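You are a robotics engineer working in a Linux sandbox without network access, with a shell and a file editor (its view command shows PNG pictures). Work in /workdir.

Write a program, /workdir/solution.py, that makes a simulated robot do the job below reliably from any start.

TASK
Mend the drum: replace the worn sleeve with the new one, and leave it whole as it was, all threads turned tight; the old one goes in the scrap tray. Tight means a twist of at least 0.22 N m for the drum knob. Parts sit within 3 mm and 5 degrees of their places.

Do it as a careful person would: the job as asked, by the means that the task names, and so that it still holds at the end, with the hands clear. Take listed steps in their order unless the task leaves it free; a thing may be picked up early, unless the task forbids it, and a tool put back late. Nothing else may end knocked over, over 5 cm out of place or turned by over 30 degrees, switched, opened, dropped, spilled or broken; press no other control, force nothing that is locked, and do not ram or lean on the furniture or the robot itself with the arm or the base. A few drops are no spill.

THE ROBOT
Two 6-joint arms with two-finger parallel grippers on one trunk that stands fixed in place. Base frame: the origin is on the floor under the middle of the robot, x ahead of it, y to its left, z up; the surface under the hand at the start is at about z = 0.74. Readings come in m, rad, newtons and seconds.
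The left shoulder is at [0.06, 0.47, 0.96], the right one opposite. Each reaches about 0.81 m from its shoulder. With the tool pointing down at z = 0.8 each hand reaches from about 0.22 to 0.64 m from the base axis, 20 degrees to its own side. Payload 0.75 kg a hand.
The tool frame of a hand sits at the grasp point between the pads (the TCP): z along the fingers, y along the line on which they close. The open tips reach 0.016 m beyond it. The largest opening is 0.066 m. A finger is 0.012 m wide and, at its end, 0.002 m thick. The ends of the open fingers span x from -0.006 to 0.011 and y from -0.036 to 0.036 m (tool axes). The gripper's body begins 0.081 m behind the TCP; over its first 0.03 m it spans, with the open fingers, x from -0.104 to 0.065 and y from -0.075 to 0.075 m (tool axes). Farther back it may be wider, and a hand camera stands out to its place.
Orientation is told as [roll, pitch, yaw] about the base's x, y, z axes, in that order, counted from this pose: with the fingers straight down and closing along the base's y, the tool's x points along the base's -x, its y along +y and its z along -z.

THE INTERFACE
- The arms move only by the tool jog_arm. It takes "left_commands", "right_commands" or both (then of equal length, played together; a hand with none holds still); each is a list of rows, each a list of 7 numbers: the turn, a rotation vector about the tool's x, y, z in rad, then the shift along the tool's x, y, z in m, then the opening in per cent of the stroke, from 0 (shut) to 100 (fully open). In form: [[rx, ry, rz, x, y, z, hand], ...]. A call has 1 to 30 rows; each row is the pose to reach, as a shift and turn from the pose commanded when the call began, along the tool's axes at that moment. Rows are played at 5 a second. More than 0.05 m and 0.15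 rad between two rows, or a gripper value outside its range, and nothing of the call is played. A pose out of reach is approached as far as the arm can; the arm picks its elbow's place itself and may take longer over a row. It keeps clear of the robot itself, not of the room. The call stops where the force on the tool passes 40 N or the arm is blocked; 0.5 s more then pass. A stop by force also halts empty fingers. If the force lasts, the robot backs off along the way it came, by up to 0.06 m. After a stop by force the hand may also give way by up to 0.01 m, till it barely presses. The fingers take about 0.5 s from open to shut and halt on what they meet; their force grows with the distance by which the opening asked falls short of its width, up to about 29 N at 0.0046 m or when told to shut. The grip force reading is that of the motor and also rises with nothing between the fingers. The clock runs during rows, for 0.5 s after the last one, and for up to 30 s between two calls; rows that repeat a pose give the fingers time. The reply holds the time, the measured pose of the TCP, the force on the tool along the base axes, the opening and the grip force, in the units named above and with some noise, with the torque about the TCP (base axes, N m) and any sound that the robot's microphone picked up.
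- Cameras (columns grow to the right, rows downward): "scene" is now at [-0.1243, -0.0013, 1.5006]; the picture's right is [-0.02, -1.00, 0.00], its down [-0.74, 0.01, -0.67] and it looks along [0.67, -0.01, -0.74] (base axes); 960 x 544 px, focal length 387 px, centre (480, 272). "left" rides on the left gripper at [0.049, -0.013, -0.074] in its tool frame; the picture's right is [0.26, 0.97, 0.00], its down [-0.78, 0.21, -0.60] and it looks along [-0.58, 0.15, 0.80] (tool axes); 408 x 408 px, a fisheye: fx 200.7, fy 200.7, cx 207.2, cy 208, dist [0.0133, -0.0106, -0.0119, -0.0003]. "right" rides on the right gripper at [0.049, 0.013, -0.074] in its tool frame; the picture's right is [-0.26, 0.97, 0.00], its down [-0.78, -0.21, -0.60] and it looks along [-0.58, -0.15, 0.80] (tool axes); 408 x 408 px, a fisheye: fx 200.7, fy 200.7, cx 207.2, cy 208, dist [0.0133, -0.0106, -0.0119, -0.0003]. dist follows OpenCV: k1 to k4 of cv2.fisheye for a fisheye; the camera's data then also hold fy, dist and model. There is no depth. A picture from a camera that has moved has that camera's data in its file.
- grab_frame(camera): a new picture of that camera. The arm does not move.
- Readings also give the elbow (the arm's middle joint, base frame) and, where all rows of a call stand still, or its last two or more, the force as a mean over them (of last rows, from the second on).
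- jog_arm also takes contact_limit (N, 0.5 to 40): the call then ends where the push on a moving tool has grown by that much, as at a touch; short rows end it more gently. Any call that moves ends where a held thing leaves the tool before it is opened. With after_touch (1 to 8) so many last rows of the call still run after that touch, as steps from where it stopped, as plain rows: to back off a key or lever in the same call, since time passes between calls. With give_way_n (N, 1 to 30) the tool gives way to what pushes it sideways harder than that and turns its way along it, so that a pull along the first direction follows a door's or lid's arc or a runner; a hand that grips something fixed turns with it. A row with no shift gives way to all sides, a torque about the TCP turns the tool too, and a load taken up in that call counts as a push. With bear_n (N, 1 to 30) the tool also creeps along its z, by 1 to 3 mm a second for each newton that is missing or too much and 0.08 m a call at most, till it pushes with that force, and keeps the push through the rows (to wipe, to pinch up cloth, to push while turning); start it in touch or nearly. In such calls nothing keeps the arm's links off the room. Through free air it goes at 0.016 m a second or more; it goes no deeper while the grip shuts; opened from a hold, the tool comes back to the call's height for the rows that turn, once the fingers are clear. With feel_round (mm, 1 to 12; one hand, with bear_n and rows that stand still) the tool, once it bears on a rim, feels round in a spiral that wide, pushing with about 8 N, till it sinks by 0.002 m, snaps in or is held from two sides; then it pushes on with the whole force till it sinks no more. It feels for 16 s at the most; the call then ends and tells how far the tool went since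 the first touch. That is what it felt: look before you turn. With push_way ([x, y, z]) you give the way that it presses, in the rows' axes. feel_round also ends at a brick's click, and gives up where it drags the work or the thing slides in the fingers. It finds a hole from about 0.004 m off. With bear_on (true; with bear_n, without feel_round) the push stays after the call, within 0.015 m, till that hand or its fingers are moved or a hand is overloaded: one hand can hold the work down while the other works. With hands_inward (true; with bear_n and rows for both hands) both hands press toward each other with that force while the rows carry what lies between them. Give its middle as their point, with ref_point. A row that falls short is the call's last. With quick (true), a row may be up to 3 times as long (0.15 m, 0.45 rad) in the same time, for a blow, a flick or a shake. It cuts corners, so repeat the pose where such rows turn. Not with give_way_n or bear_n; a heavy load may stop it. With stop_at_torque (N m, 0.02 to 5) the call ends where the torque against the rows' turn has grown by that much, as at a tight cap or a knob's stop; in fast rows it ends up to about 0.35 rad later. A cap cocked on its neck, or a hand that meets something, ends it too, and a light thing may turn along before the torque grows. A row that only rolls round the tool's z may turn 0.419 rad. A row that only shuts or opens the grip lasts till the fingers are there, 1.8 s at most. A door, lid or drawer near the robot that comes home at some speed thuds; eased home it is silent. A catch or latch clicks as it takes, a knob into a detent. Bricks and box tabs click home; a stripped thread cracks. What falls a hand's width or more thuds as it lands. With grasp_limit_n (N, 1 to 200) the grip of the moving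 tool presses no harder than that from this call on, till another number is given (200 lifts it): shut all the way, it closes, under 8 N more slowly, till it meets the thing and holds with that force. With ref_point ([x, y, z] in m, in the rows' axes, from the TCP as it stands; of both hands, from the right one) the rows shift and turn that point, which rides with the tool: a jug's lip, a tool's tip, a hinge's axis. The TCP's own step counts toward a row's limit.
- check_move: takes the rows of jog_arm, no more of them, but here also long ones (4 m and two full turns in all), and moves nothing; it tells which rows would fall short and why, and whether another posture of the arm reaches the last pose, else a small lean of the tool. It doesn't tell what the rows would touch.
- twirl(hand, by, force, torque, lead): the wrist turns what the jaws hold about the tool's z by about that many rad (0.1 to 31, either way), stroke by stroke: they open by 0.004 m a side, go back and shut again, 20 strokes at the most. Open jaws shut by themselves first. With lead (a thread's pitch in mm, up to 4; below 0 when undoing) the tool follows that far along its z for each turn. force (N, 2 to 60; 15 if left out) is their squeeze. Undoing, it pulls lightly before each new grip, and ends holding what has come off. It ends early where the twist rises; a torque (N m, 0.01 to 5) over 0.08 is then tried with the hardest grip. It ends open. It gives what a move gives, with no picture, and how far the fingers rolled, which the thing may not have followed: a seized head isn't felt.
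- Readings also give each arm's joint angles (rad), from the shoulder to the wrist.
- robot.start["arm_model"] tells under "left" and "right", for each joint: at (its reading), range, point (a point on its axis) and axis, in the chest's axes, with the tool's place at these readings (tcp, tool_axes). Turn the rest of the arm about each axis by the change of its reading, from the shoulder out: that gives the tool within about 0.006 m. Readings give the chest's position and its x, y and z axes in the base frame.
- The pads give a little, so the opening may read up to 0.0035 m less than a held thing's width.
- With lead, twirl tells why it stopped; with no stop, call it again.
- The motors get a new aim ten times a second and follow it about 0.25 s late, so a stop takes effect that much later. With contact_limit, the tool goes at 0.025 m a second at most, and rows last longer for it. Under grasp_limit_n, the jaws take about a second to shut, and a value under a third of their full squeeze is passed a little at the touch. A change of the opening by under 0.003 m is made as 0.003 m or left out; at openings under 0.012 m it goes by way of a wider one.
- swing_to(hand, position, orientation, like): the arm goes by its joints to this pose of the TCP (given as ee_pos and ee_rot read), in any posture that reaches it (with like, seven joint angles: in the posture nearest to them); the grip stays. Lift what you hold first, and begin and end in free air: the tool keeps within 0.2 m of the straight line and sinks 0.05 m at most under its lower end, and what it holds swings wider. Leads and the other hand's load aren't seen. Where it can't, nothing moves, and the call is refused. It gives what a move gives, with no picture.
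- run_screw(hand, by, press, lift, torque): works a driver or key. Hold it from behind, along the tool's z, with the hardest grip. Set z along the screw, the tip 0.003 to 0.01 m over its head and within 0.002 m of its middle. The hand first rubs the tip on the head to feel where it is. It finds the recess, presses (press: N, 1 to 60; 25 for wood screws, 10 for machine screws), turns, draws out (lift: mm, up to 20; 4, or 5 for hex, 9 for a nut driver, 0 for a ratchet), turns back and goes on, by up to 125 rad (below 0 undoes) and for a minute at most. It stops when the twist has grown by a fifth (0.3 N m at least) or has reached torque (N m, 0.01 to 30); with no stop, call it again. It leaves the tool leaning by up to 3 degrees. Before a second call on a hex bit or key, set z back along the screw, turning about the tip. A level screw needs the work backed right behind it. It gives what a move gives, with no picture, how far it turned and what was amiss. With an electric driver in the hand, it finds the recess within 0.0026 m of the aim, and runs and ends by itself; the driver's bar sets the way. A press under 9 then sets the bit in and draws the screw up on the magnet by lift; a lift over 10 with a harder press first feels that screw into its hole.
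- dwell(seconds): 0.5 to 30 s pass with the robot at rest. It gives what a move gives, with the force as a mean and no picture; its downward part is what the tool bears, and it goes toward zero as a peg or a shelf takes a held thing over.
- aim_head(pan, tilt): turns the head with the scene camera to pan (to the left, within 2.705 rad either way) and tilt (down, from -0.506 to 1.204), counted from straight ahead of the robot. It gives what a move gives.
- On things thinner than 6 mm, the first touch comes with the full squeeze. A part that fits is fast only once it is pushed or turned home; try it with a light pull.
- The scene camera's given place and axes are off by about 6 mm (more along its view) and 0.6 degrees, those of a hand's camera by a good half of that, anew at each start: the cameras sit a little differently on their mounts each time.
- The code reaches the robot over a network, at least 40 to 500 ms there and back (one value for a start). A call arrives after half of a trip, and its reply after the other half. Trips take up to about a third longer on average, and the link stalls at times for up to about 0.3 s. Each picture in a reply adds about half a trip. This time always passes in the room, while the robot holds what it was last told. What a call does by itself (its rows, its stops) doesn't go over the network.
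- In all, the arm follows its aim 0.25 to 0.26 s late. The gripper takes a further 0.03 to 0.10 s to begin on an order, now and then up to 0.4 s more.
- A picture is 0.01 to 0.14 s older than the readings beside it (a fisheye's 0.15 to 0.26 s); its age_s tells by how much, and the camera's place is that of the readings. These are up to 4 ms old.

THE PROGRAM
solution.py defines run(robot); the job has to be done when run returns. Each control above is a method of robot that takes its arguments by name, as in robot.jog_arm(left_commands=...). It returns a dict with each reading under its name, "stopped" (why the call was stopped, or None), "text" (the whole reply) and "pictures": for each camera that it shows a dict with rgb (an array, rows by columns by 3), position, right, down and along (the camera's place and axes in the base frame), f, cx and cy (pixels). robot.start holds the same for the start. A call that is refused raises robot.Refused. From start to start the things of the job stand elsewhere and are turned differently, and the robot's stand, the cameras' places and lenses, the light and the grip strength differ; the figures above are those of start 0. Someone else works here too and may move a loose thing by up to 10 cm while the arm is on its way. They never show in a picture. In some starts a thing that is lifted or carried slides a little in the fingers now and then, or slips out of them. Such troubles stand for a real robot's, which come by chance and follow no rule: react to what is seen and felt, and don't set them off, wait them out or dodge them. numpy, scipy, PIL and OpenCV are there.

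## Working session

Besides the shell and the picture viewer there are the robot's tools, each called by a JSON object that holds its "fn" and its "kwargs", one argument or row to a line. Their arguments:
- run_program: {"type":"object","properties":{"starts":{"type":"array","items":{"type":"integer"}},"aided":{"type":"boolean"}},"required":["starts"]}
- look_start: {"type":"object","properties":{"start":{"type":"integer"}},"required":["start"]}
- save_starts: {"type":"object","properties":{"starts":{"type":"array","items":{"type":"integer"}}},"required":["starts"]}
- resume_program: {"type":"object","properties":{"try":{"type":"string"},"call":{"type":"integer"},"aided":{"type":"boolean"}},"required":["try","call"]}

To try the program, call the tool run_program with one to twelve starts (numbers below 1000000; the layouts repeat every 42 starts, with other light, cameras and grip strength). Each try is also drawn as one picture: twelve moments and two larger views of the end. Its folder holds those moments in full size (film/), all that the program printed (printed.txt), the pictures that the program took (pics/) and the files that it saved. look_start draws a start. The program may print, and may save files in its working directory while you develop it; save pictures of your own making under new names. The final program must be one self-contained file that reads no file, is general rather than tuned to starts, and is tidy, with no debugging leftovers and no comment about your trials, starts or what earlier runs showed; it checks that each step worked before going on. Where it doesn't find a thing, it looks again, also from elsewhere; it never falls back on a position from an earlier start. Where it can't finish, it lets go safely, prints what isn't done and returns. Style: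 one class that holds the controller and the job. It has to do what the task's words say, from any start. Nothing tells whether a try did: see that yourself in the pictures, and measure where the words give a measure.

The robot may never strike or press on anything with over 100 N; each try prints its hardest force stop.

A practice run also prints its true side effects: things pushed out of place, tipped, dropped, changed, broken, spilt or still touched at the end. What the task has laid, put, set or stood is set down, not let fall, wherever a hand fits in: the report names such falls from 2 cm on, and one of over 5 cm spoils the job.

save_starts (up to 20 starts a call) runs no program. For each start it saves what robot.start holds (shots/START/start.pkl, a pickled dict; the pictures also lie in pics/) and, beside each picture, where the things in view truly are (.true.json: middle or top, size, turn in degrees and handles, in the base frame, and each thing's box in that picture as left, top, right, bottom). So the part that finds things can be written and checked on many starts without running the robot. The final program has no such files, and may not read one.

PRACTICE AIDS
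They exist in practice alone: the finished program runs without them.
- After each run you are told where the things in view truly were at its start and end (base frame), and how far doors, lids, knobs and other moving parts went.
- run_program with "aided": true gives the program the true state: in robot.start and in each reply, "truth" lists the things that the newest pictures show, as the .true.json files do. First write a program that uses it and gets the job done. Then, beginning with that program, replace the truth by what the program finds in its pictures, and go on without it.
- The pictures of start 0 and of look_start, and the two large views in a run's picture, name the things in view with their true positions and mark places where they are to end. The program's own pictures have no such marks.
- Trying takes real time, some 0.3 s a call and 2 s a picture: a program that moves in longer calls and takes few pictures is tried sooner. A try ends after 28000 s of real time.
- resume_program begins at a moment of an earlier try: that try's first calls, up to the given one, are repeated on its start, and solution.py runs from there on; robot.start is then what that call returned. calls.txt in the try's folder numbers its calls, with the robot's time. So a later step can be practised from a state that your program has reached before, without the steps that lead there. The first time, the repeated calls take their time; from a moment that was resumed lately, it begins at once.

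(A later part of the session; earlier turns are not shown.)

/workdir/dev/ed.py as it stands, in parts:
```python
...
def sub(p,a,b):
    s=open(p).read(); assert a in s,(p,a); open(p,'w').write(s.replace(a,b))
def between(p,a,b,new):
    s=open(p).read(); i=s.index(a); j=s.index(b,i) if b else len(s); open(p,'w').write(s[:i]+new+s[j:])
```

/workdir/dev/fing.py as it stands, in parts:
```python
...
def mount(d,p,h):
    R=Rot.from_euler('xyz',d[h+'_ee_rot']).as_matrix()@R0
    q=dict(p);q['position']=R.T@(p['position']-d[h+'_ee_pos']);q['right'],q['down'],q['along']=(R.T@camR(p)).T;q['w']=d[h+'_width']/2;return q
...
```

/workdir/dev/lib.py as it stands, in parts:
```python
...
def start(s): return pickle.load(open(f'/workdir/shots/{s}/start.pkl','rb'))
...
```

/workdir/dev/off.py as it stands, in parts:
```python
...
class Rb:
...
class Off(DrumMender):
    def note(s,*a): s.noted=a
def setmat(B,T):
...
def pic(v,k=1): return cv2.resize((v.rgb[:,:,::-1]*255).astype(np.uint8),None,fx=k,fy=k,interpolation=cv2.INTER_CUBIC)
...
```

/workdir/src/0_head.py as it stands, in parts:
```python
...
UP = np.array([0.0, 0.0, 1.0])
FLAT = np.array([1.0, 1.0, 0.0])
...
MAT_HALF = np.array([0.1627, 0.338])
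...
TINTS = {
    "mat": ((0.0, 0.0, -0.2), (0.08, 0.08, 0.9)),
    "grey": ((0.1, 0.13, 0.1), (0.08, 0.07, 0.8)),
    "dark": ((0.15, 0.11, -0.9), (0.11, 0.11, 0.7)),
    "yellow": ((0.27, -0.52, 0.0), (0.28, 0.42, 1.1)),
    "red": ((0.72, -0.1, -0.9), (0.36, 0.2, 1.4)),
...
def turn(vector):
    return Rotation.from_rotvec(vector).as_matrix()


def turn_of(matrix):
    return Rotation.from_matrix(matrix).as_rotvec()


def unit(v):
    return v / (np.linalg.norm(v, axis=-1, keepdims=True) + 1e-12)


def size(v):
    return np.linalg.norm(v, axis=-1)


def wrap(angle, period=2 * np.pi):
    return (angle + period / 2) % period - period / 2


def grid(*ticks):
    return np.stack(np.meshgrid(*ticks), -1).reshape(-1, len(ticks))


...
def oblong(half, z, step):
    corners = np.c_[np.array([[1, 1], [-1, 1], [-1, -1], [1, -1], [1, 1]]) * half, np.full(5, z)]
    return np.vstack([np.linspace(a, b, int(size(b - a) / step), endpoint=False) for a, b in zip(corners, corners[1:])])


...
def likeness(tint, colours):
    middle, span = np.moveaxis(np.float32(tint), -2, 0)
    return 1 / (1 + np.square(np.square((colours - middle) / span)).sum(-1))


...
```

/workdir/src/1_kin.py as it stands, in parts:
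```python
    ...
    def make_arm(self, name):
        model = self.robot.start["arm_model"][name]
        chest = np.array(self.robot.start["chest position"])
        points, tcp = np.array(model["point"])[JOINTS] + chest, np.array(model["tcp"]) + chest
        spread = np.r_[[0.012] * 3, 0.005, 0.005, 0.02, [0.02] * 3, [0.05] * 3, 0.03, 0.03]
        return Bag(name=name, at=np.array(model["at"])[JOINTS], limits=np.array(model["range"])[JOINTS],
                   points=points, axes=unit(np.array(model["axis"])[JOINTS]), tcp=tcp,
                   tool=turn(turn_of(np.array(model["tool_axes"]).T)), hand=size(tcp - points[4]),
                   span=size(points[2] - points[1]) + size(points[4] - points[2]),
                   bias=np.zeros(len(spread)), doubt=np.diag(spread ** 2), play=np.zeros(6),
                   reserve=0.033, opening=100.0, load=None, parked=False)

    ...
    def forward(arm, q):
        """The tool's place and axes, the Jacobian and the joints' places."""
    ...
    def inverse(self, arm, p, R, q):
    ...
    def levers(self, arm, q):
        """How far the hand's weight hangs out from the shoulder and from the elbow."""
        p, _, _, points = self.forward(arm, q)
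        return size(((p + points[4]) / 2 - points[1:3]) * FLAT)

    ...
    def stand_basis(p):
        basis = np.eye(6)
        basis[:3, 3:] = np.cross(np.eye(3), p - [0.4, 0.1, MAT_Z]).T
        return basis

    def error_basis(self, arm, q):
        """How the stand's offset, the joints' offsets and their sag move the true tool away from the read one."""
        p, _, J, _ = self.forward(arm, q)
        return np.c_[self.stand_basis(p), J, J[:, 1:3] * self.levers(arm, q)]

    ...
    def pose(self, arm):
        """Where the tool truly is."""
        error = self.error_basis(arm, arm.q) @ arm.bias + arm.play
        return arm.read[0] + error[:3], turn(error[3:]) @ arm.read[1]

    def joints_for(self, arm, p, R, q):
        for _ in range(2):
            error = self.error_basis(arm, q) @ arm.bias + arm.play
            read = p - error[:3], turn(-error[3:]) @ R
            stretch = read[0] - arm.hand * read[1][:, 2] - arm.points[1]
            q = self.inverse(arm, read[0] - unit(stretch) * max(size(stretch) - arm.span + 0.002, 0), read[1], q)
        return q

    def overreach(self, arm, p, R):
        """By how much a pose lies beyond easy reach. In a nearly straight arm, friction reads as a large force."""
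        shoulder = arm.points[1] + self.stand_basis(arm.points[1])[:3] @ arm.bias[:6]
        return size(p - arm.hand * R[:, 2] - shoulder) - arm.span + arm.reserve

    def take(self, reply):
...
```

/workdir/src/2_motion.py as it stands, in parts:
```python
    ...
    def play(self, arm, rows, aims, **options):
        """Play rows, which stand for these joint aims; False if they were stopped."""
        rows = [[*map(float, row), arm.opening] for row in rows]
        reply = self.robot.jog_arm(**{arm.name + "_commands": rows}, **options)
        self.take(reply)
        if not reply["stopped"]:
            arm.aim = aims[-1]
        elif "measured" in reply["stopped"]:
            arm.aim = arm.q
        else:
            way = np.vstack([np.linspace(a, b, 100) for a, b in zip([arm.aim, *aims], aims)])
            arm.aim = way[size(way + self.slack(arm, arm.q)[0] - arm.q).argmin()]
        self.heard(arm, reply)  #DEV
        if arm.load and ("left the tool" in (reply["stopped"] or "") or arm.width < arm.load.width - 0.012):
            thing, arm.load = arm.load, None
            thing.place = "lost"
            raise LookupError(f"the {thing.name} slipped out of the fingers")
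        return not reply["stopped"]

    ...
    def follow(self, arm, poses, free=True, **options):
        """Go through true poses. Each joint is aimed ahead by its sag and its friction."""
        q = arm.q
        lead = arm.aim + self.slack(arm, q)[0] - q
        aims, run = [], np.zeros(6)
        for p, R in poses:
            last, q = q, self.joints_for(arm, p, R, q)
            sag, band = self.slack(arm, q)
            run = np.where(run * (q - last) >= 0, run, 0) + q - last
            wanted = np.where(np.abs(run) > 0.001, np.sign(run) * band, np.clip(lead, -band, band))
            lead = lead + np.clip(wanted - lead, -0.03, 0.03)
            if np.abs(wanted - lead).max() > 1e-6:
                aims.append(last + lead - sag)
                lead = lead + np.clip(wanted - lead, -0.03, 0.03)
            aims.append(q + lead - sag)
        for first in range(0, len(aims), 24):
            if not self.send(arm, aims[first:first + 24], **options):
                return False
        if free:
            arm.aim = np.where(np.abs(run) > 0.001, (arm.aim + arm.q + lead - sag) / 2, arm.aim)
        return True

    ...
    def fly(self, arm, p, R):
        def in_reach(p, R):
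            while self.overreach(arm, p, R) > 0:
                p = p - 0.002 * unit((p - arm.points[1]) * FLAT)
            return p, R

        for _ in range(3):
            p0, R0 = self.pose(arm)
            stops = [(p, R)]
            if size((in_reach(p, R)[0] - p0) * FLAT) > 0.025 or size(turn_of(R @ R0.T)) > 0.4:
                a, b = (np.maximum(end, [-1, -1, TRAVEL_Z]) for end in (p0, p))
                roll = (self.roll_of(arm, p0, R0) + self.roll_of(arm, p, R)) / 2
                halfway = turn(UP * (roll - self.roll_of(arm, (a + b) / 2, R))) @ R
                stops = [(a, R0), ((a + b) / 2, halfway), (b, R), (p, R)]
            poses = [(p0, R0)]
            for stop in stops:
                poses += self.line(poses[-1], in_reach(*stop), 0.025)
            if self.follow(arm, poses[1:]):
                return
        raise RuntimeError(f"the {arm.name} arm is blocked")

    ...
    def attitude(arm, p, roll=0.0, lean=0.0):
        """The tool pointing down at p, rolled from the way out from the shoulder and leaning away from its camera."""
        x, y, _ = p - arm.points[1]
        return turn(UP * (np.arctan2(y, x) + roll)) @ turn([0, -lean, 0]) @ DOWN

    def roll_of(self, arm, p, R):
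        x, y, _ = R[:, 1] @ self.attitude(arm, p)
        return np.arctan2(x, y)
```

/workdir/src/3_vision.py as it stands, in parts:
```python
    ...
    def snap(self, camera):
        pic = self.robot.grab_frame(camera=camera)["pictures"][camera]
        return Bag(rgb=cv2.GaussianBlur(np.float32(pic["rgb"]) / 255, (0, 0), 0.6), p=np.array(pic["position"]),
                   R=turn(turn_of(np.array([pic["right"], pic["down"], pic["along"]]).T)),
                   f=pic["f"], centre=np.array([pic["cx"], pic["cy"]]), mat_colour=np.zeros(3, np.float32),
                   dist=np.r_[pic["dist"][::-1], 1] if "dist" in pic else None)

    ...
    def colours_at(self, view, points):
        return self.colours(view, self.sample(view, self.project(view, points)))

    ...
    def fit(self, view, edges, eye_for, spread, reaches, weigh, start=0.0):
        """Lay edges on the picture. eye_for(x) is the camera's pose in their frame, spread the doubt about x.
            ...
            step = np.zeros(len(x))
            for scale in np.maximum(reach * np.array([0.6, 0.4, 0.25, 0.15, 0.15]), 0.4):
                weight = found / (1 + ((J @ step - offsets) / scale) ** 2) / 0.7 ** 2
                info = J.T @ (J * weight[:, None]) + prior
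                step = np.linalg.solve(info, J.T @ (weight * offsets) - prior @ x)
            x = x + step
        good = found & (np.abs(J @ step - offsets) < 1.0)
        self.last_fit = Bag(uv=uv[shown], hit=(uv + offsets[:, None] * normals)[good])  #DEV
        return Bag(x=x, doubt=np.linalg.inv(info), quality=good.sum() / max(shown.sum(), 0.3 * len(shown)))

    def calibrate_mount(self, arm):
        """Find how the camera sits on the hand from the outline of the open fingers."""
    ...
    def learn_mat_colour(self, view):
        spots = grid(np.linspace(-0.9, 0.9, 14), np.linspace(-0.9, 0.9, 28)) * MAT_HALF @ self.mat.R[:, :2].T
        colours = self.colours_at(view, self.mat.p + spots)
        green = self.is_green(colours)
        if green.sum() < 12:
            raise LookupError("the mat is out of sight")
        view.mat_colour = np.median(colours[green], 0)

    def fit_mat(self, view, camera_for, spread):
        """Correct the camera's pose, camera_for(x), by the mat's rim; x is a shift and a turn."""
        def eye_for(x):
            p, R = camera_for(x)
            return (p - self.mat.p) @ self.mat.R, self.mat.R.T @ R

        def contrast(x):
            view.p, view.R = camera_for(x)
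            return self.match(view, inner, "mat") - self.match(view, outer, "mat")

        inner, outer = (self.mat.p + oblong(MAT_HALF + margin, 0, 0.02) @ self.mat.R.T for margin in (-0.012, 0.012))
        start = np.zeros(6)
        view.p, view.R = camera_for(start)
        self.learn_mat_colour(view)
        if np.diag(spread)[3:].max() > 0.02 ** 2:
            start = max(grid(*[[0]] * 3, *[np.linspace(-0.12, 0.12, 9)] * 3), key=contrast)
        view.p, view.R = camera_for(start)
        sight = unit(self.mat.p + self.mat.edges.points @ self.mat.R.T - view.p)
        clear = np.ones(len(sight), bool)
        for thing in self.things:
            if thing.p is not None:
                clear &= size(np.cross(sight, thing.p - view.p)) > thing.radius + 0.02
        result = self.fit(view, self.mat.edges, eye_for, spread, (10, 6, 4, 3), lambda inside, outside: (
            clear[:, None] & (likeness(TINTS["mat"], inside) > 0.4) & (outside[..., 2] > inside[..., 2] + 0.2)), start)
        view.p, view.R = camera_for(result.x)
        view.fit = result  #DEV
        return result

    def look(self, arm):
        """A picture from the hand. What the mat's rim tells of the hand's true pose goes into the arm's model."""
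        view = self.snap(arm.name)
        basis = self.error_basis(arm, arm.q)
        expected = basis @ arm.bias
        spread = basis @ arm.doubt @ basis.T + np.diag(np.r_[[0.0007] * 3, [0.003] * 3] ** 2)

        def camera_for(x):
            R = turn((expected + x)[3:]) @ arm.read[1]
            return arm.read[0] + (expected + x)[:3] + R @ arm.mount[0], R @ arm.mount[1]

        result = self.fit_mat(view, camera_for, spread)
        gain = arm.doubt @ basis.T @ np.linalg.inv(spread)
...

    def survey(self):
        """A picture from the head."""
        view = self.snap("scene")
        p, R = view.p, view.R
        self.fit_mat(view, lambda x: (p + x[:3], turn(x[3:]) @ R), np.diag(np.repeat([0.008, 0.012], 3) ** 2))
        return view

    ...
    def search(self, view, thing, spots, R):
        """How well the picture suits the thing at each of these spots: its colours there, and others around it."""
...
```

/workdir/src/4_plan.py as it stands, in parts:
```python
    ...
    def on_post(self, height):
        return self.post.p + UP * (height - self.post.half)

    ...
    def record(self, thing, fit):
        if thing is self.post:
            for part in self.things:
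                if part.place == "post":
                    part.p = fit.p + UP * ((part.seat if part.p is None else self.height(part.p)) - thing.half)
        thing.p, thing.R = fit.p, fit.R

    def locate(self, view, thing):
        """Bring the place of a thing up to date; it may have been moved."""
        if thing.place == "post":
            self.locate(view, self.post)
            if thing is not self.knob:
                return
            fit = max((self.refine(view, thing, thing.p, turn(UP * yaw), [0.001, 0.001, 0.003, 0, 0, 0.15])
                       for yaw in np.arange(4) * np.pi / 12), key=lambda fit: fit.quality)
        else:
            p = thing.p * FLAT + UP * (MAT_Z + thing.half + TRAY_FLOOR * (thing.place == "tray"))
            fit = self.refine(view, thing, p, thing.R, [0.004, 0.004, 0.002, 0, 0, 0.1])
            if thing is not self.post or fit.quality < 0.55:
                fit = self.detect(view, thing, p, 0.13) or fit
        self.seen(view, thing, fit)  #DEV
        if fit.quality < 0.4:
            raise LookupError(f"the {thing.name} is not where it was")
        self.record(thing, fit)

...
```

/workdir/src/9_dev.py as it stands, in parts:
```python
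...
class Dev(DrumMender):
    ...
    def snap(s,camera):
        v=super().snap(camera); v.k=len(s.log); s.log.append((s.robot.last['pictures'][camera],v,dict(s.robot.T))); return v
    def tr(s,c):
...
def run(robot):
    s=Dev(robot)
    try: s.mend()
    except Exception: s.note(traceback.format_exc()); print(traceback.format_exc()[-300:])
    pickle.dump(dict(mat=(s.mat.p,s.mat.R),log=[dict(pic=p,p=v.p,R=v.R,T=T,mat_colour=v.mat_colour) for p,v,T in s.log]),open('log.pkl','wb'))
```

```bash
cd /workdir && cut -c1-170 runs/014_start24/notes.txt | tail -60
```

```text
391 t777   pic88 m0.33 knob [473.6  87.7 889.4] q0.88 true [0.48, 0.079, 0.889] -51.0 0
399 t794 screw 8.7 [475.9  92.2 899.6] [ -8.3 -23.8] roll -1.195 w 0.0352 Fz 0.5 Tz 0.21
402 t800   pic89 m0.33 post [475.   87.3 760. ] q0.82 true [0.48, 0.079, 0.816] -33.0 0
402 t800   pic89 m0.33 knob [473.9  87.3 888.7] q0.82 true [0.48, 0.079, 0.888] -171.0 0
406 t813 screw 8.2 [476.3  91.8 903.6] [ -9.2 -23.6] roll -1.208 w 0.0352 Fz 0.8 Tz 0.2
409 t820   pic90 m0.31 post [474.8  87.1 760.1] q0.82 true [0.48, 0.079, 0.816] -33.0 0
409 t820   pic90 m0.31 knob [473.8  87.2 888.4] q0.90 true [0.48, 0.079, 0.888] 68.0 0
413 t832 screw 7.8 [476.6  92.2 899.5] [ -8.4 -23.1] roll -1.191 w 0.0352 Fz 0.9 Tz 0.19
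416 t838   pic91 m0.33 post [475.4  87.4 760. ] q0.78 true [0.48, 0.079, 0.816] -33.0 0
416 t838   pic91 m0.33 knob [474.7  87.4 887.5] q0.88 true [0.48, 0.079, 0.887] -51.0 0
423 t853 screw 7.0 [476.1  90.2 896.7] [ -9.1 -23.6] roll -1.216 w 0.0352 Fz 2.1 Tz 0.2
426 t860   pic92 m0.32 post [475.   86.8 759.9] q0.78 true [0.48, 0.079, 0.816] -33.0 0
426 t860   pic92 m0.32 knob [473.9  86.8 887.4] q0.83 true [0.48, 0.079, 0.887] -172.0 0
434 t877 screw 7.0 [476.6  90.5 901.8] [ -9.5 -23.9] roll -1.212 w 0.0352 Fz 1.6 Tz 0.17
437 t884   pic93 m0.33 post [475.4  87.  760. ] q0.83 true [0.481, 0.079, 0.816] -33.0 0
437 t884   pic93 m0.33 knob [474.2  87.  886.9] q0.89 true [0.481, 0.079, 0.886] 68.0 0
441 t895 screw 6.4 [476.8  91.3 897.7] [ -8.9 -22.9] roll -1.208 w 0.0352 Fz 0.6 Tz 0.19
444 t902   pic94 m0.30 post [475.4  86.8 759.7] q0.85 true [0.481, 0.079, 0.816] -33.0 0
444 t902   pic94 m0.30 knob [474.4  86.8 886.2] q0.90 true [0.481, 0.079, 0.886] -52.0 0
449 t914 screw 6.0 [476.9  91.6 898.1] [ -8.6 -24. ] roll -1.196 w 0.0352 Fz 1.9 Tz 0.28
452 t921   pic95 m0.33 post [475.5  87.2 759.9] q0.82 true [0.481, 0.079, 0.816] -33.0 0
452 t921   pic95 m0.33 knob [474.2  87.1 885.6] q0.90 true [0.481, 0.079, 0.885] -171.0 0
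460 t938 screw 5.3 [477.6  93.4 894.6] [ -8.3 -23.3] roll -1.206 w 0.0352 Fz 1.1 Tz 0.22
463 t945   pic96 m0.31 post [475.3  87.  760.1] q0.82 true [0.481, 0.078, 0.816] -33.0 0
463 t945   pic96 m0.31 knob [474.5  87.2 885.6] q0.91 true [0.481, 0.078, 0.885] 68.0 0
468 t958 screw 5.0 [476.4  90.6 896.7] [ -9.1 -23.1] roll -1.212 w 0.0352 Fz 0.5 Tz 0.16
471 t964   pic97 m0.32 post [475.8  87.1 759.5] q0.75 true [0.481, 0.078, 0.816] -33.0 0
471 t964   pic97 m0.32 knob [474.6  87.  884.5] q0.90 true [0.481, 0.078, 0.884] -53.0 0
479 t981 screw 4.5 [476.7  91.2 891.5] [ -8.3 -23.5] roll -1.202 w 0.0352 Fz 0.2 Tz 0.23
482 t988   pic98 m0.32 post [475.4  86.8 759.8] q0.76 true [0.481, 0.078, 0.816] -33.0 0
482 t988   pic98 m0.32 knob [474.1  86.6 884.2] q0.84 true [0.481, 0.078, 0.884] -172.0 0
488 t1002 screw 4.0 [477.2  91.6 894.8] [ -9.  -23.4] roll -1.220 w 0.0352 Fz 2.8 Tz 0.19
491 t1008   pic99 m0.32 post [475.4  86.5 760. ] q0.76 true [0.481, 0.078, 0.816] -33.0 0
491 t1008   pic99 m0.32 knob [474.3  86.4 883.9] q0.87 true [0.481, 0.078, 0.883] 67.0 0
499 t1025 screw 3.4 [477.3  91.2 891.6] [ -8.5 -23.8] roll -1.205 w 0.0352 Fz 5.7 Tz 0.23
502 t1032   pic100 m0.29 post [475.8  86.5 759.8] q0.76 true [0.481, 0.078, 0.816] -33.0 0
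502 t1032   pic100 m0.29 knob [474.7  86.5 883.1] q0.82 true [0.481, 0.078, 0.883] -52.0 0
507 t1044 screw 2.8 [477.5  90.4 894.7] [ -8.8 -24.6] roll -1.193 w 0.0352 Fz 6.3 Tz 0.25
510 t1051   pic101 m0.31 post [476.1  86.1 760. ] q0.76 true [0.481, 0.078, 0.816] -33.0 0
510 t1051   pic101 m0.31 knob [474.7  86.  882.8] q0.83 true [0.481, 0.078, 0.882] -171.0 0
515 t1064 screw 2.4 [478.   90.  892.4] [ -8.6 -23.9] roll -1.201 w 0.0352 Fz 5.4 Tz 0.21
518 t1070   pic102 m0.28 post [476.3  85.8 759.9] q0.75 true [0.482, 0.078, 0.816] -33.0 0
518 t1070   pic102 m0.28 knob [474.8  85.5 882.5] q0.83 true [0.482, 0.078, 0.882] 69.0 0
523 t1083 screw 2.0 [478.7  90.5 892.2] [ -9. -24.] roll -1.217 w 0.0352 Fz 6.2 Tz 0.2
526 t1090   pic103 m0.29 post [477.1  85.8 759.5] q0.75 true [0.482, 0.077, 0.816] -33.0 0
526 t1090   pic103 m0.29 knob [475.7  85.5 881.4] q0.88 true [0.482, 0.077, 0.881] -52.0 0
530 t1102 screw 1.4 [478.7  91.  894.4] [ -6.1 -24.6] roll -1.096 w 0.0352 Fz 6.6 Tz 0.22
533 t1109   pic104 m0.31 post [477.5  85.5 759.9] q0.76 true [0.483, 0.077, 0.816] -34.0 0
533 t1109   pic104 m0.31 knob [476.5  85.2 881.2] q0.89 true [0.483, 0.077, 0.881] -165.0 0
538 t1122 screw 0.8 [479.4  90.3 891.9] [ -6.1 -24.5] roll -1.107 w 0.0352 Fz 7.4 Tz 0.2
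541 t1128   pic105 m0.32 post [477.7  85.5 759.9] q0.78 true [0.483, 0.077, 0.816] -34.0 0
541 t1128   pic105 m0.32 knob [476.6  85.2 880.9] q0.86 true [0.483, 0.077, 0.88] 74.0 0
549 t1145 screw 0.5 [479.6  89.2 894.4] [ -7. -25.] roll -1.112 w 0.0352 Fz 4.8 Tz 0.23
552 t1152   pic106 m0.32 post [478.2  85.4 759.7] q0.75 true [0.484, 0.077, 0.816] -34.0 0
552 t1152   pic106 m0.32 knob [477.1  85.1 880.6] q0.88 true [0.484, 0.077, 0.88] -46.0 0
556 t1163 screw 0.4 [480.4  87.4 892.2] [ -5.9 -25.3] roll -1.056 w 0.0356 Fz 2.1 Tz 1.15
558 t1166 wind [0.6] [480.9  87.3 892.1] [ -6.  -25.6] roll -1.055 w 0.0356 Fz 8.8 Tz 0.6
561 t1170   pic107 m0.50 post [479.2  81.  759.9] q0.81 true [0.485, 0.073, 0.816] -108.0 0
561 t1170   pic107 m0.50 knob [479.2  81.7 880.5] q0.83 true [0.485, 0.073, 0.88] -161.0 0
561 t1170 FINAL 0.00012842609122570847
```

```bash
cd /workdir && sed -n '150,165p' runs/014_start12/calls.txt | cut -c1-250; cat > /tmp/k1.py <<'E'
exec(open('/workdir/dev/off.py').read())
B=Off(Rb(start(12))); a=B.arms[0]
print(a.limits.T, a.points[1], a.at)
for lean in (0,0.3,0.45,0.6,0.75):
  for p in ([0.421,0.203,0.817],[0.421,0.203,0.9],[0.421,0.203,0.96],[0.46,0.07,0.94],[0.5,-0.06,0.87]):
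    p=np.array(p); R=B.attitude(a,p,0,lean); q=a.q
    for _ in range(3): q=B.inverse(a,p,R,q)
    J=B.forward(a,q)[2]
    print(lean,p,q,'%.4f'%size(B.forward(a,q)[0]-p),'%.3f'%np.linalg.svd(J)[1][-1],'%.3f'%B.overreach(a,p,R))
E
python /tmp/k1.py
```

```text
150 203.7 s jog_arm
151 203.7 s grab_frame
152 205.2 s jog_arm
153 206.2 s jog_arm
154 207.2 s jog_arm
155 208.1 s jog_arm
156 209.1 s jog_arm
157 209.1 s grab_frame
158 210.4 s jog_arm
159 214.6 s jog_arm
160 214.7 s grab_frame
161 216.5 s grab_frame
162 221.7 s jog_arm
163 226.1 s jog_arm
164 226.1 s grab_frame
165 227.3 s jog_arm
[[-3.05 -1.82  0.03 -3.05 -1.83 -3.05]
 [ 3.05  1.22  3.11  3.05  2.2   3.05]] [0.06 0.47 0.96] [ 0.45 -0.11  1.4  -0.    1.86  0.45]
0 [0.42 0.2  0.82] [ 0.64  0.53  1.65  0.    0.96 -0.  ] 0.0000 0.159 -0.120
0 [0.42 0.2  0.9 ] [ 0.64  0.4   1.56  0.    1.18 -0.  ] 0.0000 0.151 -0.103
0 [0.42 0.2  0.96] [ 0.64  0.34  1.44  0.    1.36 -0.  ] 0.0000 0.140 -0.081
0 [0.46 0.07 0.94] [ 0.79  0.87  0.6   0.    1.68 -0.  ] 0.0000 0.048 0.021
0 [ 0.5  -0.06  0.87] [ 0.88  1.22  0.03  0.    1.8  -0.  ] 0.0896 0.020 0.125
0.3 [0.42 0.2  0.82] [ 0.64  0.4   1.93 -0.    0.52 -0.  ] 0.0000 0.173 -0.180
0.3 [0.42 0.2  0.9 ] [ 0.64  0.24  1.84 -0.    0.76 -0.  ] 0.0000 0.175 -0.161
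0.3 [0.42 0.2  0.96] [ 0.64  0.16  1.74 -0.    0.95 -0.  ] 0.0000 0.166 -0.139
0.3 [0.46 0.07 0.94] [ 0.79  0.57  1.17 -0.    1.1  -0.  ] 0.0000 0.113 -0.038
0.3 [ 0.5  -0.06  0.87] [ 0.88  1.09  0.33 -0.    1.36 -0.  ] 0.0424 0.017 0.065
0.45 [0.42 0.2  0.82] [ 0.64  0.36  2.05 -0.    0.28 -0.  ] 0.0000 0.096 -0.209
0.45 [0.42 0.2  0.9 ] [ 0.64  0.18  1.97 -0.    0.54 -0.  ] 0.0000 0.149 -0.191
0.45 [0.42 0.2  0.96] [ 0.64  0.08  1.88 -0.    0.73 -0.  ] 0.0000 0.177 -0.168
0.45 [0.46 0.07 0.94] [ 0.79  0.47  1.37 -0.    0.85 -0.  ] 0.0000 0.132 -0.068
0.45 [ 0.5  -0.06  0.87] [ 0.88  1.22  0.03 -0.    1.41 -0.  ] 0.0523 0.020 0.036
0.6 [0.42 0.2  0.82] [ 0.64  0.34  2.16 -0.    0.04  0.  ] 0.0000 0.014 -0.236
0.6 [0.42 0.2  0.9 ] [ 0.64  0.14  2.1  -0.    0.31 -0.  ] 0.0000 0.085 -0.221
0.6 [0.42 0.2  0.96] [ 0.64  0.03  2.   -0.    0.51 -0.  ] 0.0000 0.124 -0.198
0.6 [0.46 0.07 0.94] [ 0.79  0.4   1.53 -0.    0.61 -0.  ] 0.0000 0.148 -0.097
0.6 [ 0.5  -0.06  0.87] [ 0.88  0.96  0.77 -0.    0.81 -0.  ] 0.0000 0.069 0.008
0.75 [0.42 0.2  0.82] [ 0.64  0.35  2.25  0.   -0.21 -0.  ] 0.0000 0.062 -0.260
0.75 [0.42 0.2  0.9 ] [ 0.64  0.12  2.21 -0.    0.07  0.  ] 0.0000 0.019 -0.248
0.75 [0.42 0.2  0.96] [ 0.64 -0.01  2.12 -0.    0.28 -0.  ] 0.0000 0.067 -0.228
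0.75 [0.46 0.07 0.94] [ 0.79  0.36  1.67 -0.    0.36 -0.  ] 0.0000 0.106 -0.125
0.75 [ 0.5  -0.06  0.87] [ 0.88  0.87  1.02 -0.    0.51 -0.  ] 0.0000 0.097 -0.017
```

```bash
cd /workdir && cat dev/ed.py && cp -r src src_014 && cat > /tmp/e1.py <<'E'
exec(open('dev/ed.py').read())
# kinematics
sub(K,'''[0.05] * 3, 0.03, 0.03]''','''[0.05] * 3, 0.03, 0.03, 0.005, 0.005]
        bones = size(points[2] - points[1]), size(points[4] - points[2])''')
sub(K,'''                   span=size(points[2] - points[1]) + size(points[4] - points[2]),
                   bias=np.zeros(len(spread)), doubt=np.diag(spread ** 2), play=np.zeros(6),
                   reserve=0.033, opening=100.0, load=None, parked=False)''','''                   bones=bones, bias=np.zeros(len(spread)), doubt=np.diag(spread ** 2), play=np.zeros(6),
                   opening=100.0, load=None, parked=False)''')
sub(K,'''        """How the stand's offset, the joints' offsets and their sag move the true tool away from the read one."""
        p, _, J, _ = self.forward(arm, q)
        return np.c_[self.stand_basis(p), J, J[:, 1:3] * self.levers(arm, q)]''','''        """How offsets of the stand, the joints and the hand, and the arm's sag move the tool from where it is read."""
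        p, R, J, _ = self.forward(arm, q)
        return np.c_[self.stand_basis(p), J, J[:, 1:3] * self.levers(arm, q), np.r_[np.zeros((3, 2)), R[:, :2]]]''')
sub(K,'size(stretch) - arm.span + 0.002','size(stretch) - sum(arm.bones) + 0.002')
sub(K,'''- shoulder) - arm.span + arm.reserve
''','''- shoulder) - sum(arm.bones) + 0.033

    @staticmethod
    def wrist_bend(arm, p, R):
        """The angle by which the tool hangs down from the forearm. A nearly straight wrist can't be steered."""
        way, (upper, fore) = p - arm.hand * R[:, 2] - arm.points[1], arm.bones
        dip = np.arccos(np.clip((way @ way + fore ** 2 - upper ** 2) / (2 * size(way) * fore), -1, 1))
        return np.arcsin(unit(way)[2]) - dip - np.arctan2(R[2, 2], R[:, 2] @ unit(way * FLAT))
''')
# motion
sub(M,'''        reply = self.robot.jog_arm(**{arm.name + "_commands": rows}, **options)
''','''        try:
            reply = self.robot.jog_arm(**{arm.name + "_commands": rows}, **options)
        except self.robot.Refused as refusal:
            raise LookupError(f"a move was refused: {refusal}") from None
''')
sub(M,'''        aims, run = [], np.zeros(6)''','''        aims, run = [arm.aim], np.zeros(6)''')
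sub(M,'''            aims.append(q + lead - sag)
        for first in range(0, len(aims), 24):''','''            (p0, R0), (p1, R1) = (self.forward(arm, aim)[:2] for aim in (aims[-1], q + lead - sag))
            count = int(max(size(p1 - p0) / 0.048, size(turn_of(R1 @ R0.T)) / 0.145)) + 1
            aims += list(np.linspace(aims[-1], q + lead - sag, count + 1)[1:])
        for first in range(1, len(aims), 24):''')
sub(M,'''                halfway = turn(UP * (roll - self.roll_of(arm, (a + b) / 2, R))) @ R
''','''                halfway = self.attitude(arm, (a + b) / 2, roll, (lean_of(R0) + lean_of(R)) / 2)
''')
sub(H,'''def wrap(angle''','''def lean_of(R):
    return np.arcsin(min(size(R[:2, 2]), 1))


def wrap(angle''')
sub(D,"s.log.append((s.robot.last['pictures'][camera],v,dict(s.robot.T))); return v","s.log.append((s.robot.last['pictures'][camera],v,dict(s.robot.T))); v.arm=next(((a.name,a.q,a.read,a.width) for a in s.arms if a.name==camera),None); return v")
sub(D,"mat_colour=v.mat_colour)","mat_colour=v.mat_colour,arm=v.arm)")
E
python /tmp/e1.py && cat >> /tmp/k1.py <<'E'
print()
for lean in (0,0.3,0.6):
  for roll in (0,1,2):
    p=np.array([0.421,0.203,0.817]); R=B.attitude(a,p,roll,lean); q=a.q
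    for _ in range(3): q=B.inverse(a,p,R,q)
    print(lean,roll,q,B.wrist_bend(a,p,R))
E
python /tmp/k1.py | tail -9
cat > /tmp/rp.py <<'E'
# replay of hand pictures through look()
exec(open('/workdir/dev/off.py').read())
import sys,re
class Replay(Run):
    def __init__(s,name):
        super().__init__(name); S=int(name.split('start')[1]); d=start(S if S<40 else 0); mat=s.B.mat; s.r=Rb(d); B=s.B=Off(s.r); B.mat=mat
        s.nom={}
        for a in B.arms:
            v=B.snap(a.name); s.nom[a.name]=(a.read[1].T@(v.p-a.read[0]),a.read[1].T@v.R,v.f,v.centre)
            if S<40: B.calibrate_mount(a)
        if S>=40:
            for i in (0,1): B.calibrate_mount(s.arm(i))
        s.ev={}
        for l in open(f'/workdir/runs/{name}/notes.txt'):
            m=re.search(r'pic(\d+) m([\d.]+) ([a-z ]+) \[([^\]]*)\] q([\d.]+)',l)
            if m and 'held' not in l: s.ev.setdefault(int(m[1]),{})[m[3]]=np.array(m[4].split(),float)/1e3
    def arm(s,i):
        B=s.B; pc=s.L[i]['pic']
        if 'dist' not in pc: s.r.cur={'pictures':{'scene':pc}}; return None
        if s.L[i].get('arm'):
            n,q,read,w=s.L[i]['arm']; a=B.arms[n=='right']; a.q,a.read,a.width=q,read,w; s.r.cur={'pictures':{n:pc}}; return a
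        a=min(B.arms,key=lambda a:abs(s.nom[a.name][2]-pc['f'])+size(s.nom[a.name][3]-[pc['cx'],pc['cy']]))
        s.r.cur={'pictures':{a.name:pc}}; v=B.snap(a.name); mp,mR=s.nom[a.name][:2]
        R=v.R@mR.T; a.read=(v.p-R@mp,R); q=a.at.copy()
        q=B.inverse(a,a.read[0],B.attitude(a,a.read[0]),q); q[5]=-B.roll_of(a,*a.read)*np.sign(a.axes[5]@a.tool[:,2])
        a.q=B.inverse(a,*a.read,q); return a
E
cat > /tmp/rp1.py <<'E'
exec(open('/tmp/rp.py').read())
for name in ('014_start26','014_start7'):
    r=Replay(name); print(r.nom['left'][2:],r.nom['right'][2:])
    for i in range(8):
        a=r.arm(i); print(i,a and (a.name,a.q,size(r.B.forward(a,a.q)[0]-a.read[0])))
E
python /tmp/rp1.py
```

```text
H,K,M,V,P,J,D=['/workdir/src/'+n+'.py' for n in '0_head 1_kin 2_motion 3_vision 4_plan 5_job 9_dev'.split()]
def sub(p,a,b):
    s=open(p).read(); assert a in s,(p,a); open(p,'w').write(s.replace(a,b))
def between(p,a,b,new):
    s=open(p).read(); i=s.index(a); j=s.index(b,i) if b else len(s); open(p,'w').write(s[:i]+new+s[j:])
0 0 [ 0.64  0.53  1.65  0.    0.96 -0.  ] 0.9613155898763699
0 1 [0.64 0.53 1.65 0.   0.96 1.  ] 0.9613155898763699
0 2 [0.64 0.53 1.65 0.   0.96 2.  ] 0.9613155898763699
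0.3 0 [ 0.64  0.4   1.93 -0.    0.52 -0.  ] 0.5170030029422671
0.3 1 [ 0.75  0.47  1.79 -0.39  0.78  1.38] 0.7420935428588702
0.3 2 [ 0.75  0.62  1.51 -0.28  1.18  2.24] 1.1632142600757436
0.6 0 [ 0.64  0.34  2.16 -0.    0.04  0.  ] 0.0409346598558703
0.6 1 [ 0.88  0.48  1.89 -0.88  0.76  1.89] 0.5469621625693766
0.6 2 [ 0.84  0.76  1.35 -0.48  1.43  2.37] 1.413201351392619
(200.7, array([207.2, 208. ])) (200.7, array([207.2, 208. ]))
0 ('left', array([ 0.69,  0.06,  1.43, -0.  ,  1.66,  0.69]), np.float64(5.844177316160324e-06))
1 ('left', array([1.13, 0.93, 0.33, 0.01, 1.87, 0.61]), np.float64(0.08966476484845935))
2 None
3 None
4 ('left', array([1.17, 0.66, 0.69, 0.01, 1.79, 1.8 ]), np.float64(1.9517571665835244e-08))
5 ('left', array([0.96, 0.32, 1.25, 0.  , 1.58, 0.01]), np.float64(5.8983482189235235e-06))
6 ('left', array([ 0.88,  0.54,  1.1 ,  0.03,  1.51, -0.13]), np.float64(3.484087197527864e-08))
7 ('left', array([0.88, 0.58, 1.16, 0.05, 1.39, 0.51]), np.float64(1.9265322038703673e-07))
(200.7, array([207.2, 208. ])) (200.7, array([207.2, 208. ]))
0 ('left', array([ 0.19, -0.1 ,  1.39, -0.  ,  1.86,  0.19]), np.float64(2.897052793314493e-06))
1 ('left', array([1.2 , 1.16, 0.03, 0.01, 1.96, 0.73]), np.float64(0.43364899475478785))
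2 None
3 None
4 ('left', array([1.2 , 0.57, 0.85, 0.01, 1.72, 1.88]), np.float64(2.112061922405373e-09))
5 ('left', array([ 0.83,  0.09,  1.56, -0.  ,  1.49,  0.  ]), np.float64(2.2647121492782822e-07))
6 ('left', array([ 0.79,  0.09,  1.79,  0.04,  1.29, -0.26]), np.float64(2.6906832836916897e-07))
7 ('left', array([0.76, 0.12, 1.89, 0.06, 1.14, 0.07]), np.float64(4.0236461081002794e-07))
```

```bash
cd /workdir && python - <<'E'
exec(open('dev/ed.py').read())
sub('/tmp/rp.py',"a=min(B.arms,key=lambda a:abs(s.nom[a.name][2]-pc['f'])+size(s.nom[a.name][3]-[pc['cx'],pc['cy']]))","a=min(B.arms,key=lambda a:abs((np.array([pc['right'],pc['down'],pc['along']]).T@s.nom[a.name][1].T)[2,1]))")
between(V,'    def fit_mat(','    def survey(','''    def fit_mat(self, view, camera_for, spread):
        """Correct the camera's pose, camera_for(x), by the mat's rim; x is a shift and a turn."""
        def eye_for(x):
            p, R = camera_for(x)
            return (p - self.mat.p) @ self.mat.R, self.mat.R.T @ R

        def is_rim(inside, outside):
            return (likeness(TINTS["mat"], inside) > 0.4) & (outside[..., 2] > inside[..., 2] + 0.2)

        def rim_share(x):
            view.p, view.R = camera_for(x)
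            return is_rim(self.colours_at(view, inner), self.colours_at(view, outer)).mean()

        def fit_from(start):
            p = camera_for(start)[0]
            sight = unit(self.mat.p + self.mat.edges.points @ self.mat.R.T - p)
            clear = np.ones((len(sight), 1), bool)
            for thing in self.things:
                if thing.p is not None:
                    clear[:, 0] &= size(np.cross(sight, thing.p - p)) > thing.radius + 0.02
            return self.fit(view, self.mat.edges, eye_for, spread, (10, 6, 4, 3),
                            lambda inside, outside: clear & is_rim(inside, outside), start)

        inner, outer = (self.mat.p + oblong(MAT_HALF + margin, 0, 0.02) @ self.mat.R.T for margin in (-0.012, 0.012))
        starts = [np.zeros(6)]
        view.p, view.R = camera_for(starts[0])
        self.learn_mat_colour(view)
        if np.diag(spread)[3:].max() > 0.015 ** 2:
            starts = sorted(grid(*[[0]] * 3, *[np.linspace(-0.125, 0.125, 11)] * 3), key=rim_share)[-10:]
        result = max(map(fit_from, starts), key=lambda result: result.count)
        view.p, view.R = camera_for(result.x)
        view.fit = result  #DEV
        return result

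    def look(self, arm):
        """A picture from the hand. What the mat's rim tells of the hand's true pose goes into the arm's model."""
        view = self.snap(arm.name)
        basis = self.error_basis(arm, arm.q)
        expected = basis @ arm.bias
        spread = basis @ arm.doubt @ basis.T + np.diag(np.r_[[0.0007] * 3, [0.003] * 3] ** 2)

        def camera_for(x):
            R = turn((expected + x)[3:]) @ arm.read[1]
            return arm.read[0] + (expected + x)[:3] + R @ arm.mount[0], R @ arm.mount[1]

        result = self.fit_mat(view, camera_for, spread)
        gain = arm.doubt @ basis.T @ np.linalg.inv(spread)
        arm.bias = arm.bias + gain @ result.x
        arm.doubt = arm.doubt - gain @ (spread - result.doubt) @ gain.T
        arm.play = expected + result.x - basis @ arm.bias
        return view

    def plumb(self, arm):
        """The knob sits right over the post's foot: a lean just seen between them is an error of the arm's model."""
        basis = self.error_basis(arm, arm.q)
        miss = (arm.play[3:] + np.cross(unit(self.knob.p - self.post.p), UP))[:2]
        tilt = basis[3:5]
        gain = arm.doubt @ tilt.T @ np.linalg.inv(tilt @ arm.doubt @ tilt.T + 0.005 ** 2 * np.eye(2))
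        arm.bias, arm.doubt = arm.bias + gain @ miss, arm.doubt - gain @ tilt @ arm.doubt
        arm.play = arm.play - basis @ gain @ miss

''')
sub(V,'''        return Bag(x=x, doubt=np.linalg.inv(info), quality=good.sum() / max(shown.sum(), 0.3 * len(shown)))''','''        return Bag(x=x, doubt=np.linalg.inv(info), count=good.sum(), quality=good.sum() / max(shown.sum(), 0.3 * len(shown)))''')
sub(P,'[0.001, 0.001, 0.003, 0, 0, 0.15])','[0.003, 0.003, 0.003, 0, 0, 0.15], (12, 8, 4, 2.5))')
E
cat > /tmp/rp1.py <<'E'
exec(open('/tmp/rp.py').read())
for name in sys.argv[2:]:
  for pl in (0,1):
    r=Replay(name); B=r.B; out=[]
    for t in B.things:
        if t.name in r.ev[3]: B.record(t,Bag(p=r.ev[3][t.name],R=np.eye(3)))
    for i in range(4,len(r.L)):
        a=r.arm(i)
        if not a: continue
        t0=time.time(); v=B.look(a); e=r.ev.get(i,{})
        if i<6 and not pl: print(name,i,'q %.2f'%v.fit.quality,'t %.1f'%(time.time()-t0))
        if 'knob' in e and 'post' in e and abs(e['knob'][2]-0.885)<0.012:
            B.knob.p=B.on_post(e['knob'][2]-e['post'][2]+0.01)
            try: B.locate(v,B.knob)
            except LookupError as ex: print(i,ex); continue
            out.append(np.r_[B.post.p,B.knob.p-B.post.p]*1e3)
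            if sys.argv[1]=='v': print(i,out[-1],'%.2f'%B.roll_of(a,*B.pose(a)))
            if pl: B.plumb(a)
    o=np.array(out); print(name,pl,len(o),'post sd',o.std(0)[:3],'off mean',o.mean(0)[3:5],'sd',o.std(0)[3:5],'max',abs(o[2:]).max(0)[3:5])
E
timeout 550 python /tmp/rp1.py q 014_start26 014_start7 014_start24 014_start2 013_start10
```

```text
Traceback (most recent call last):
  File "/tmp/rp1.py", line 10, in <module>
    t0=time.time(); v=B.look(a); e=r.ev.get(i,{})
                      ~~~~~~^^^
  File "<string>", line 521, in look
  File "<string>", line 504, in fit_mat
  File "<string>", line 487, in rim_share
  File "<string>", line 483, in is_rim
ValueError: operands could not be broadcast together with shapes (104,) (94,) 
```

```bash
cd /workdir && python - <<'E'
exec(open('dev/ed.py').read())
sub(V,'''        inner, outer = (self.mat.p + oblong(MAT_HALF + margin, 0, 0.02) @ self.mat.R.T for margin in (-0.012, 0.012))
''','''        inner, rim, outer = (self.mat.p + (self.mat.edges.points + margin * self.mat.edges.wall) @ self.mat.R.T
                             for margin in (-0.012, 0, 0.012))
''')
sub(V,'unit(self.mat.p + self.mat.edges.points @ self.mat.R.T - p)','unit(rim - p)')
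E
timeout 550 python /tmp/rp1.py q 014_start26 014_start7 014_start24 014_start2 013_start10
```

```text
014_start26 4 q 0.36 t 0.2
014_start26 5 q 0.36 t 0.2Traceback (most recent call last):
  File "/tmp/rp1.py", line 14, in <module>
    try: B.locate(v,B.knob)
         ~~~~~~~~^^^^^^^^^^
  File "<string>", line 633, in locate
  File "<string>", line 643, in locate
AttributeError: 'Off' object has no attribute 'seen'
```

```bash
cd /workdir && sed -i 's/    def note(s,\*a): s.noted=a/    def note(s,*a): s.noted=a\n    def seen(s,v,t,f): s.lastseen=f/' dev/off.py && timeout 550 python /tmp/rp1.py q 014_start26 014_start7 014_start24 014_start2 013_start10
```

```text
014_start26 4 q 0.36 t 0.2
014_start26 5 q 0.36 t 0.2
014_start26 0 20 post sd [ 5.41 12.11  5.52] off mean [-2.65  0.84] sd [4.77 4.59] max [9.33 8.91]
014_start26 1 20 post sd [2.46 6.45 3.35] off mean [-0.44  1.29] sd [2.04 1.83] max [7.9  4.93]
014_start7 4 q 0.44 t 0.2
014_start7 5 q 0.47 t 0.2
014_start7 0 23 post sd [6.23 1.68 5.85] off mean [2.48 3.98] sd [1.72 2.49] max [6.3 6.7]
9 the post is not where it was
014_start7 1 22 post sd [7.56 4.11 9.38] off mean [1.25 1.68] sd [1.46 1.74] max [6.31 6.73]
014_start24 4 q 0.47 t 0.2
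014_start24 5 q 0.51 t 0.0
014_start24 0 43 post sd [1.28 3.83 0.47] off mean [2.81 1.24] sd [4.   0.63] max [7.34 2.26]
014_start24 1 43 post sd [1.76 3.9  0.8 ] off mean [0.45 0.82] sd [1.75 0.65] max [4.44 2.75]
014_start2 4 q 0.56 t 0.2
014_start2 5 q 0.75 t 0.2
014_start2 0 23 post sd [5.09 8.51 4.47] off mean [ 0.85 -0.7 ] sd [2.19 1.44] max [8.77 3.49]
014_start2 1 23 post sd [1.7  3.97 1.71] off mean [0.21 0.19] sd [1.86 0.32] max [8.74 0.7 ]
013_start10 4 q 0.49 t 0.2
013_start10 5 q 0.66 t 0.2
013_start10 0 22 post sd [0.4  0.58 0.18] off mean [-1.98 -0.29] sd [0.25 0.38] max [2.18 0.97]
013_start10 1 22 post sd [0.55 1.13 0.51] off mean [-0.25 -0.15] sd [0.62 0.38] max [0.71 1.1 ]
```

```bash
cd /workdir && cat > /tmp/rp2.py <<'E'
exec(open('/tmp/rp.py').read())
for name in ('014_start2',):
    r=Replay(name)
    for i in range(14):
        a=r.arm(i); print(i,a and (a.name,a.q,size(r.B.forward(a,a.q)[0]-a.read[0])))
E
python /tmp/rp2.py; head -22 runs/014_start2/notes.txt | cut -c1-150
```

```text
0 ('left', array([ 0.65, -0.1 ,  1.45,  0.  ,  1.8 ,  0.65]), np.float64(1.799755404953376e-06))
1 ('right', array([1.1 , 0.62, 0.67, 0.  , 1.87, 1.1 ]), np.float64(3.844123141741137e-07))
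2 None
3 None
4 ('left', array([1.1 , 0.81, 0.46, 0.01, 1.87, 1.62]), np.float64(0.02695623687009597))
5 ('right', array([1.04, 1.05, 0.07, 0.  , 2.03, 1.38]), np.float64(0.09951140669469254))
6 ('right', array([1.16, 1.15, 0.07, 0.06, 1.96, 1.59]), np.float64(0.13529283506709333))
7 ('right', array([1.17, 1.21, 0.07, 0.05, 1.9 , 1.32]), np.float64(0.12025744404990682))
8 ('left', array([ 0.81,  0.22,  1.76,  0.07,  1.2 , -1.96]), np.float64(1.7008461333546568e-06))
9 ('left', array([ 0.81,  0.28,  1.83,  0.07,  1.07, -1.53]), np.float64(2.1328494439966258e-06))
10 ('left', array([ 0.81,  0.27,  1.81,  0.07,  1.11, -1.53]), np.float64(1.6769301699110943e-06))
11 ('left', array([ 0.81,  0.27,  1.8 ,  0.07,  1.11, -1.53]), np.float64(2.0404894010586403e-06))
12 ('left', array([ 0.81,  0.26,  1.8 ,  0.07,  1.11, -1.52]), np.float64(1.5210488462276218e-06))
13 ('left', array([ 0.81,  0.26,  1.8 ,  0.07,  1.12, -1.53]), np.float64(2.2574122532374742e-06))
1 t0 mount [ 3.082 -1.862 -0.945 -7.072 -1.265  1.637] 1.0
3 t4 mount [-4.899 -3.821  3.412 -1.329 -2.17  -1.558] 0.9857142857142858
7 t11   pic3 m0.72 post [328.  175.6 757.4] q0.85 true [0.321, 0.175, 0.816] -104.0 0
7 t11   pic3 m0.72 scrap tray [ 446.6 -163.7  766.7] q0.96 true [0.443, -0.163, 0.764] -92.0 0
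7 t11   pic3 m0.72 new sleeve [461.2 180.4 766.6] q0.49 true [0.453, 0.18, 0.769] 23.0 0
14 t32   pic6 m0.59 post [323.9 174.  760. ] q0.76 true [0.321, 0.175, 0.816] -104.0 0
14 t32   pic6 m0.59 knob [324.2 173.9 878.8] q0.99 true [0.321, 0.175, 0.88] -104.0 0
16 t34   pic7 m0.65 post [324.1 173.9 760.2] q0.75 true [0.321, 0.175, 0.816] -104.0 0
16 t34   pic7 m0.65 knob [324.7 173.9 879.9] q0.98 true [0.321, 0.175, 0.88] -104.0 0
19 t38   pic8 m0.30 post [324.7 174.8 760.3] q0.72 true [0.321, 0.175, 0.816] -104.0 0
19 t38   pic8 m0.30 knob [323.2 174.  880.2] q0.96 true [0.321, 0.175, 0.88] -104.0 0
23 t46 crack [323.1 173.4 889.6] [ 0.4 -0.3] roll -1.711 w 0.0353 Fz 25.5 Tz -0.2
27 t54   pic9 m0.41 post [323.8 174.  760.1] q0.71 true [0.321, 0.175, 0.816] -104.0 0
27 t54   pic9 m0.41 knob [323.3 173.3 881.3] q0.93 true [0.321, 0.175, 0.881] 161.0 0
34 t68   pic10 m0.46 post [323.7 173.7 759.7] q0.71 true [0.322, 0.174, 0.816] -104.0 0
34 t68   pic10 m0.46 knob [323.2 172.9 882. ] q0.94 true [0.322, 0.174, 0.882] 40.0 0
41 t80   pic11 m0.46 post [323.8 173.9 760.1] q0.75 true [0.322, 0.174, 0.816] -103.0 0
41 t80   pic11 m0.46 knob [323.4 173.2 883.2] q0.96 true [0.322, 0.174, 0.883] -80.0 0
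48 t93   pic12 m0.47 post [323.9 174.1 760. ] q0.69 true [0.322, 0.174, 0.816] -104.0 0
48 t93   pic12 m0.47 knob [323.5 173.4 884.1] q0.94 true [0.322, 0.174, 0.884] 160.0 0
56 t107   pic13 m0.47 post [323.8 173.6 760. ] q0.72 true [0.322, 0.174, 0.816] -104.0 0
56 t107   pic13 m0.47 knob [323.4 172.9 885.1] q0.95 true [0.322, 0.174, 0.885] 40.0 0
```

```bash
cd /workdir && python - <<'E'
exec(open('dev/ed.py').read())
sub('/tmp/rp.py',"a=min(B.arms,key=lambda a:abs((np.array([pc['right'],pc['down'],pc['along']]).T@s.nom[a.name][1].T)[2,1]))","a=B.arms[i in (1,4) or i in s.right]")
sub('/tmp/rp.py',"        s.ev={}\n","        s.ev={}; cur=False\n")
sub('/tmp/rp.py',"        s.nom={}\n","        s.nom={}; s.right=set()\n")
sub('/tmp/rp.py',"            if m and 'held' not in l","            if 'PLAN' in l: cur=' right ' in l\n            if m and cur: s.right.add(int(m[1]))\n            if m and 'held' not in l")
E
timeout 550 python /tmp/rp1.py q 014_start26 014_start7 014_start24 014_start2 014_start8 014_start3 014_start5 | grep post
```

```text
014_start26 0 20 post sd [2.09 5.79 2.53] off mean [ 3.37 -3.32] sd [1.4  2.25] max [5.5  6.37]
014_start26 1 20 post sd [0.79 1.67 1.06] off mean [0.06 0.19] sd [0.35 1.05] max [0.44 1.64]
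014_start7 0 23 post sd [0.85 0.83 0.26] off mean [-0.37 -0.16] sd [0.34 0.31] max [0.73 0.64]
014_start7 1 23 post sd [0.74 0.65 0.23] off mean [-0.07 -0.02] sd [0.23 0.18] max [0.42 0.35]
014_start24 0 43 post sd [2.06 1.08 0.25] off mean [-1.37  0.41] sd [0.35 0.7 ] max [1.77 1.57]
014_start24 1 43 post sd [1.67 1.09 0.14] off mean [-0.4   0.22] sd [0.4 0.5] max [1.1  1.08]
014_start2 0 23 post sd [0.38 0.43 0.48] off mean [-0.13 -0.15] sd [0.28 0.63] max [0.85 0.96]
014_start2 1 23 post sd [0.42 0.44 0.4 ] off mean [-0.09 -0.08] sd [0.27 0.53] max [0.96 0.93]
014_start8 0 23 post sd [0.32 0.66 0.49] off mean [ 0.23 -0.19] sd [0.48 0.63] max [0.45 0.99]
014_start8 1 23 post sd [0.43 0.65 0.31] off mean [ 0.12 -0.11] sd [0.47 0.49] max [0.72 0.81]
014_start3 0 23 post sd [0.56 1.41 0.3 ] off mean [-0.1   0.35] sd [0.46 0.25] max [0.75 0.73]
014_start3 1 23 post sd [0.66 1.05 0.29] off mean [-0.33  0.3 ] sd [0.26 0.27] max [0.84 0.67]
014_start5 0 23 post sd [0.59 0.8  0.61] off mean [-0.61  0.07] sd [0.62 0.69] max [1.53 1.12]
014_start5 1 23 post sd [0.6 0.9 0.5] off mean [-0.19  0.17] sd [0.36 0.52] max [1.36 1.1 ]
```

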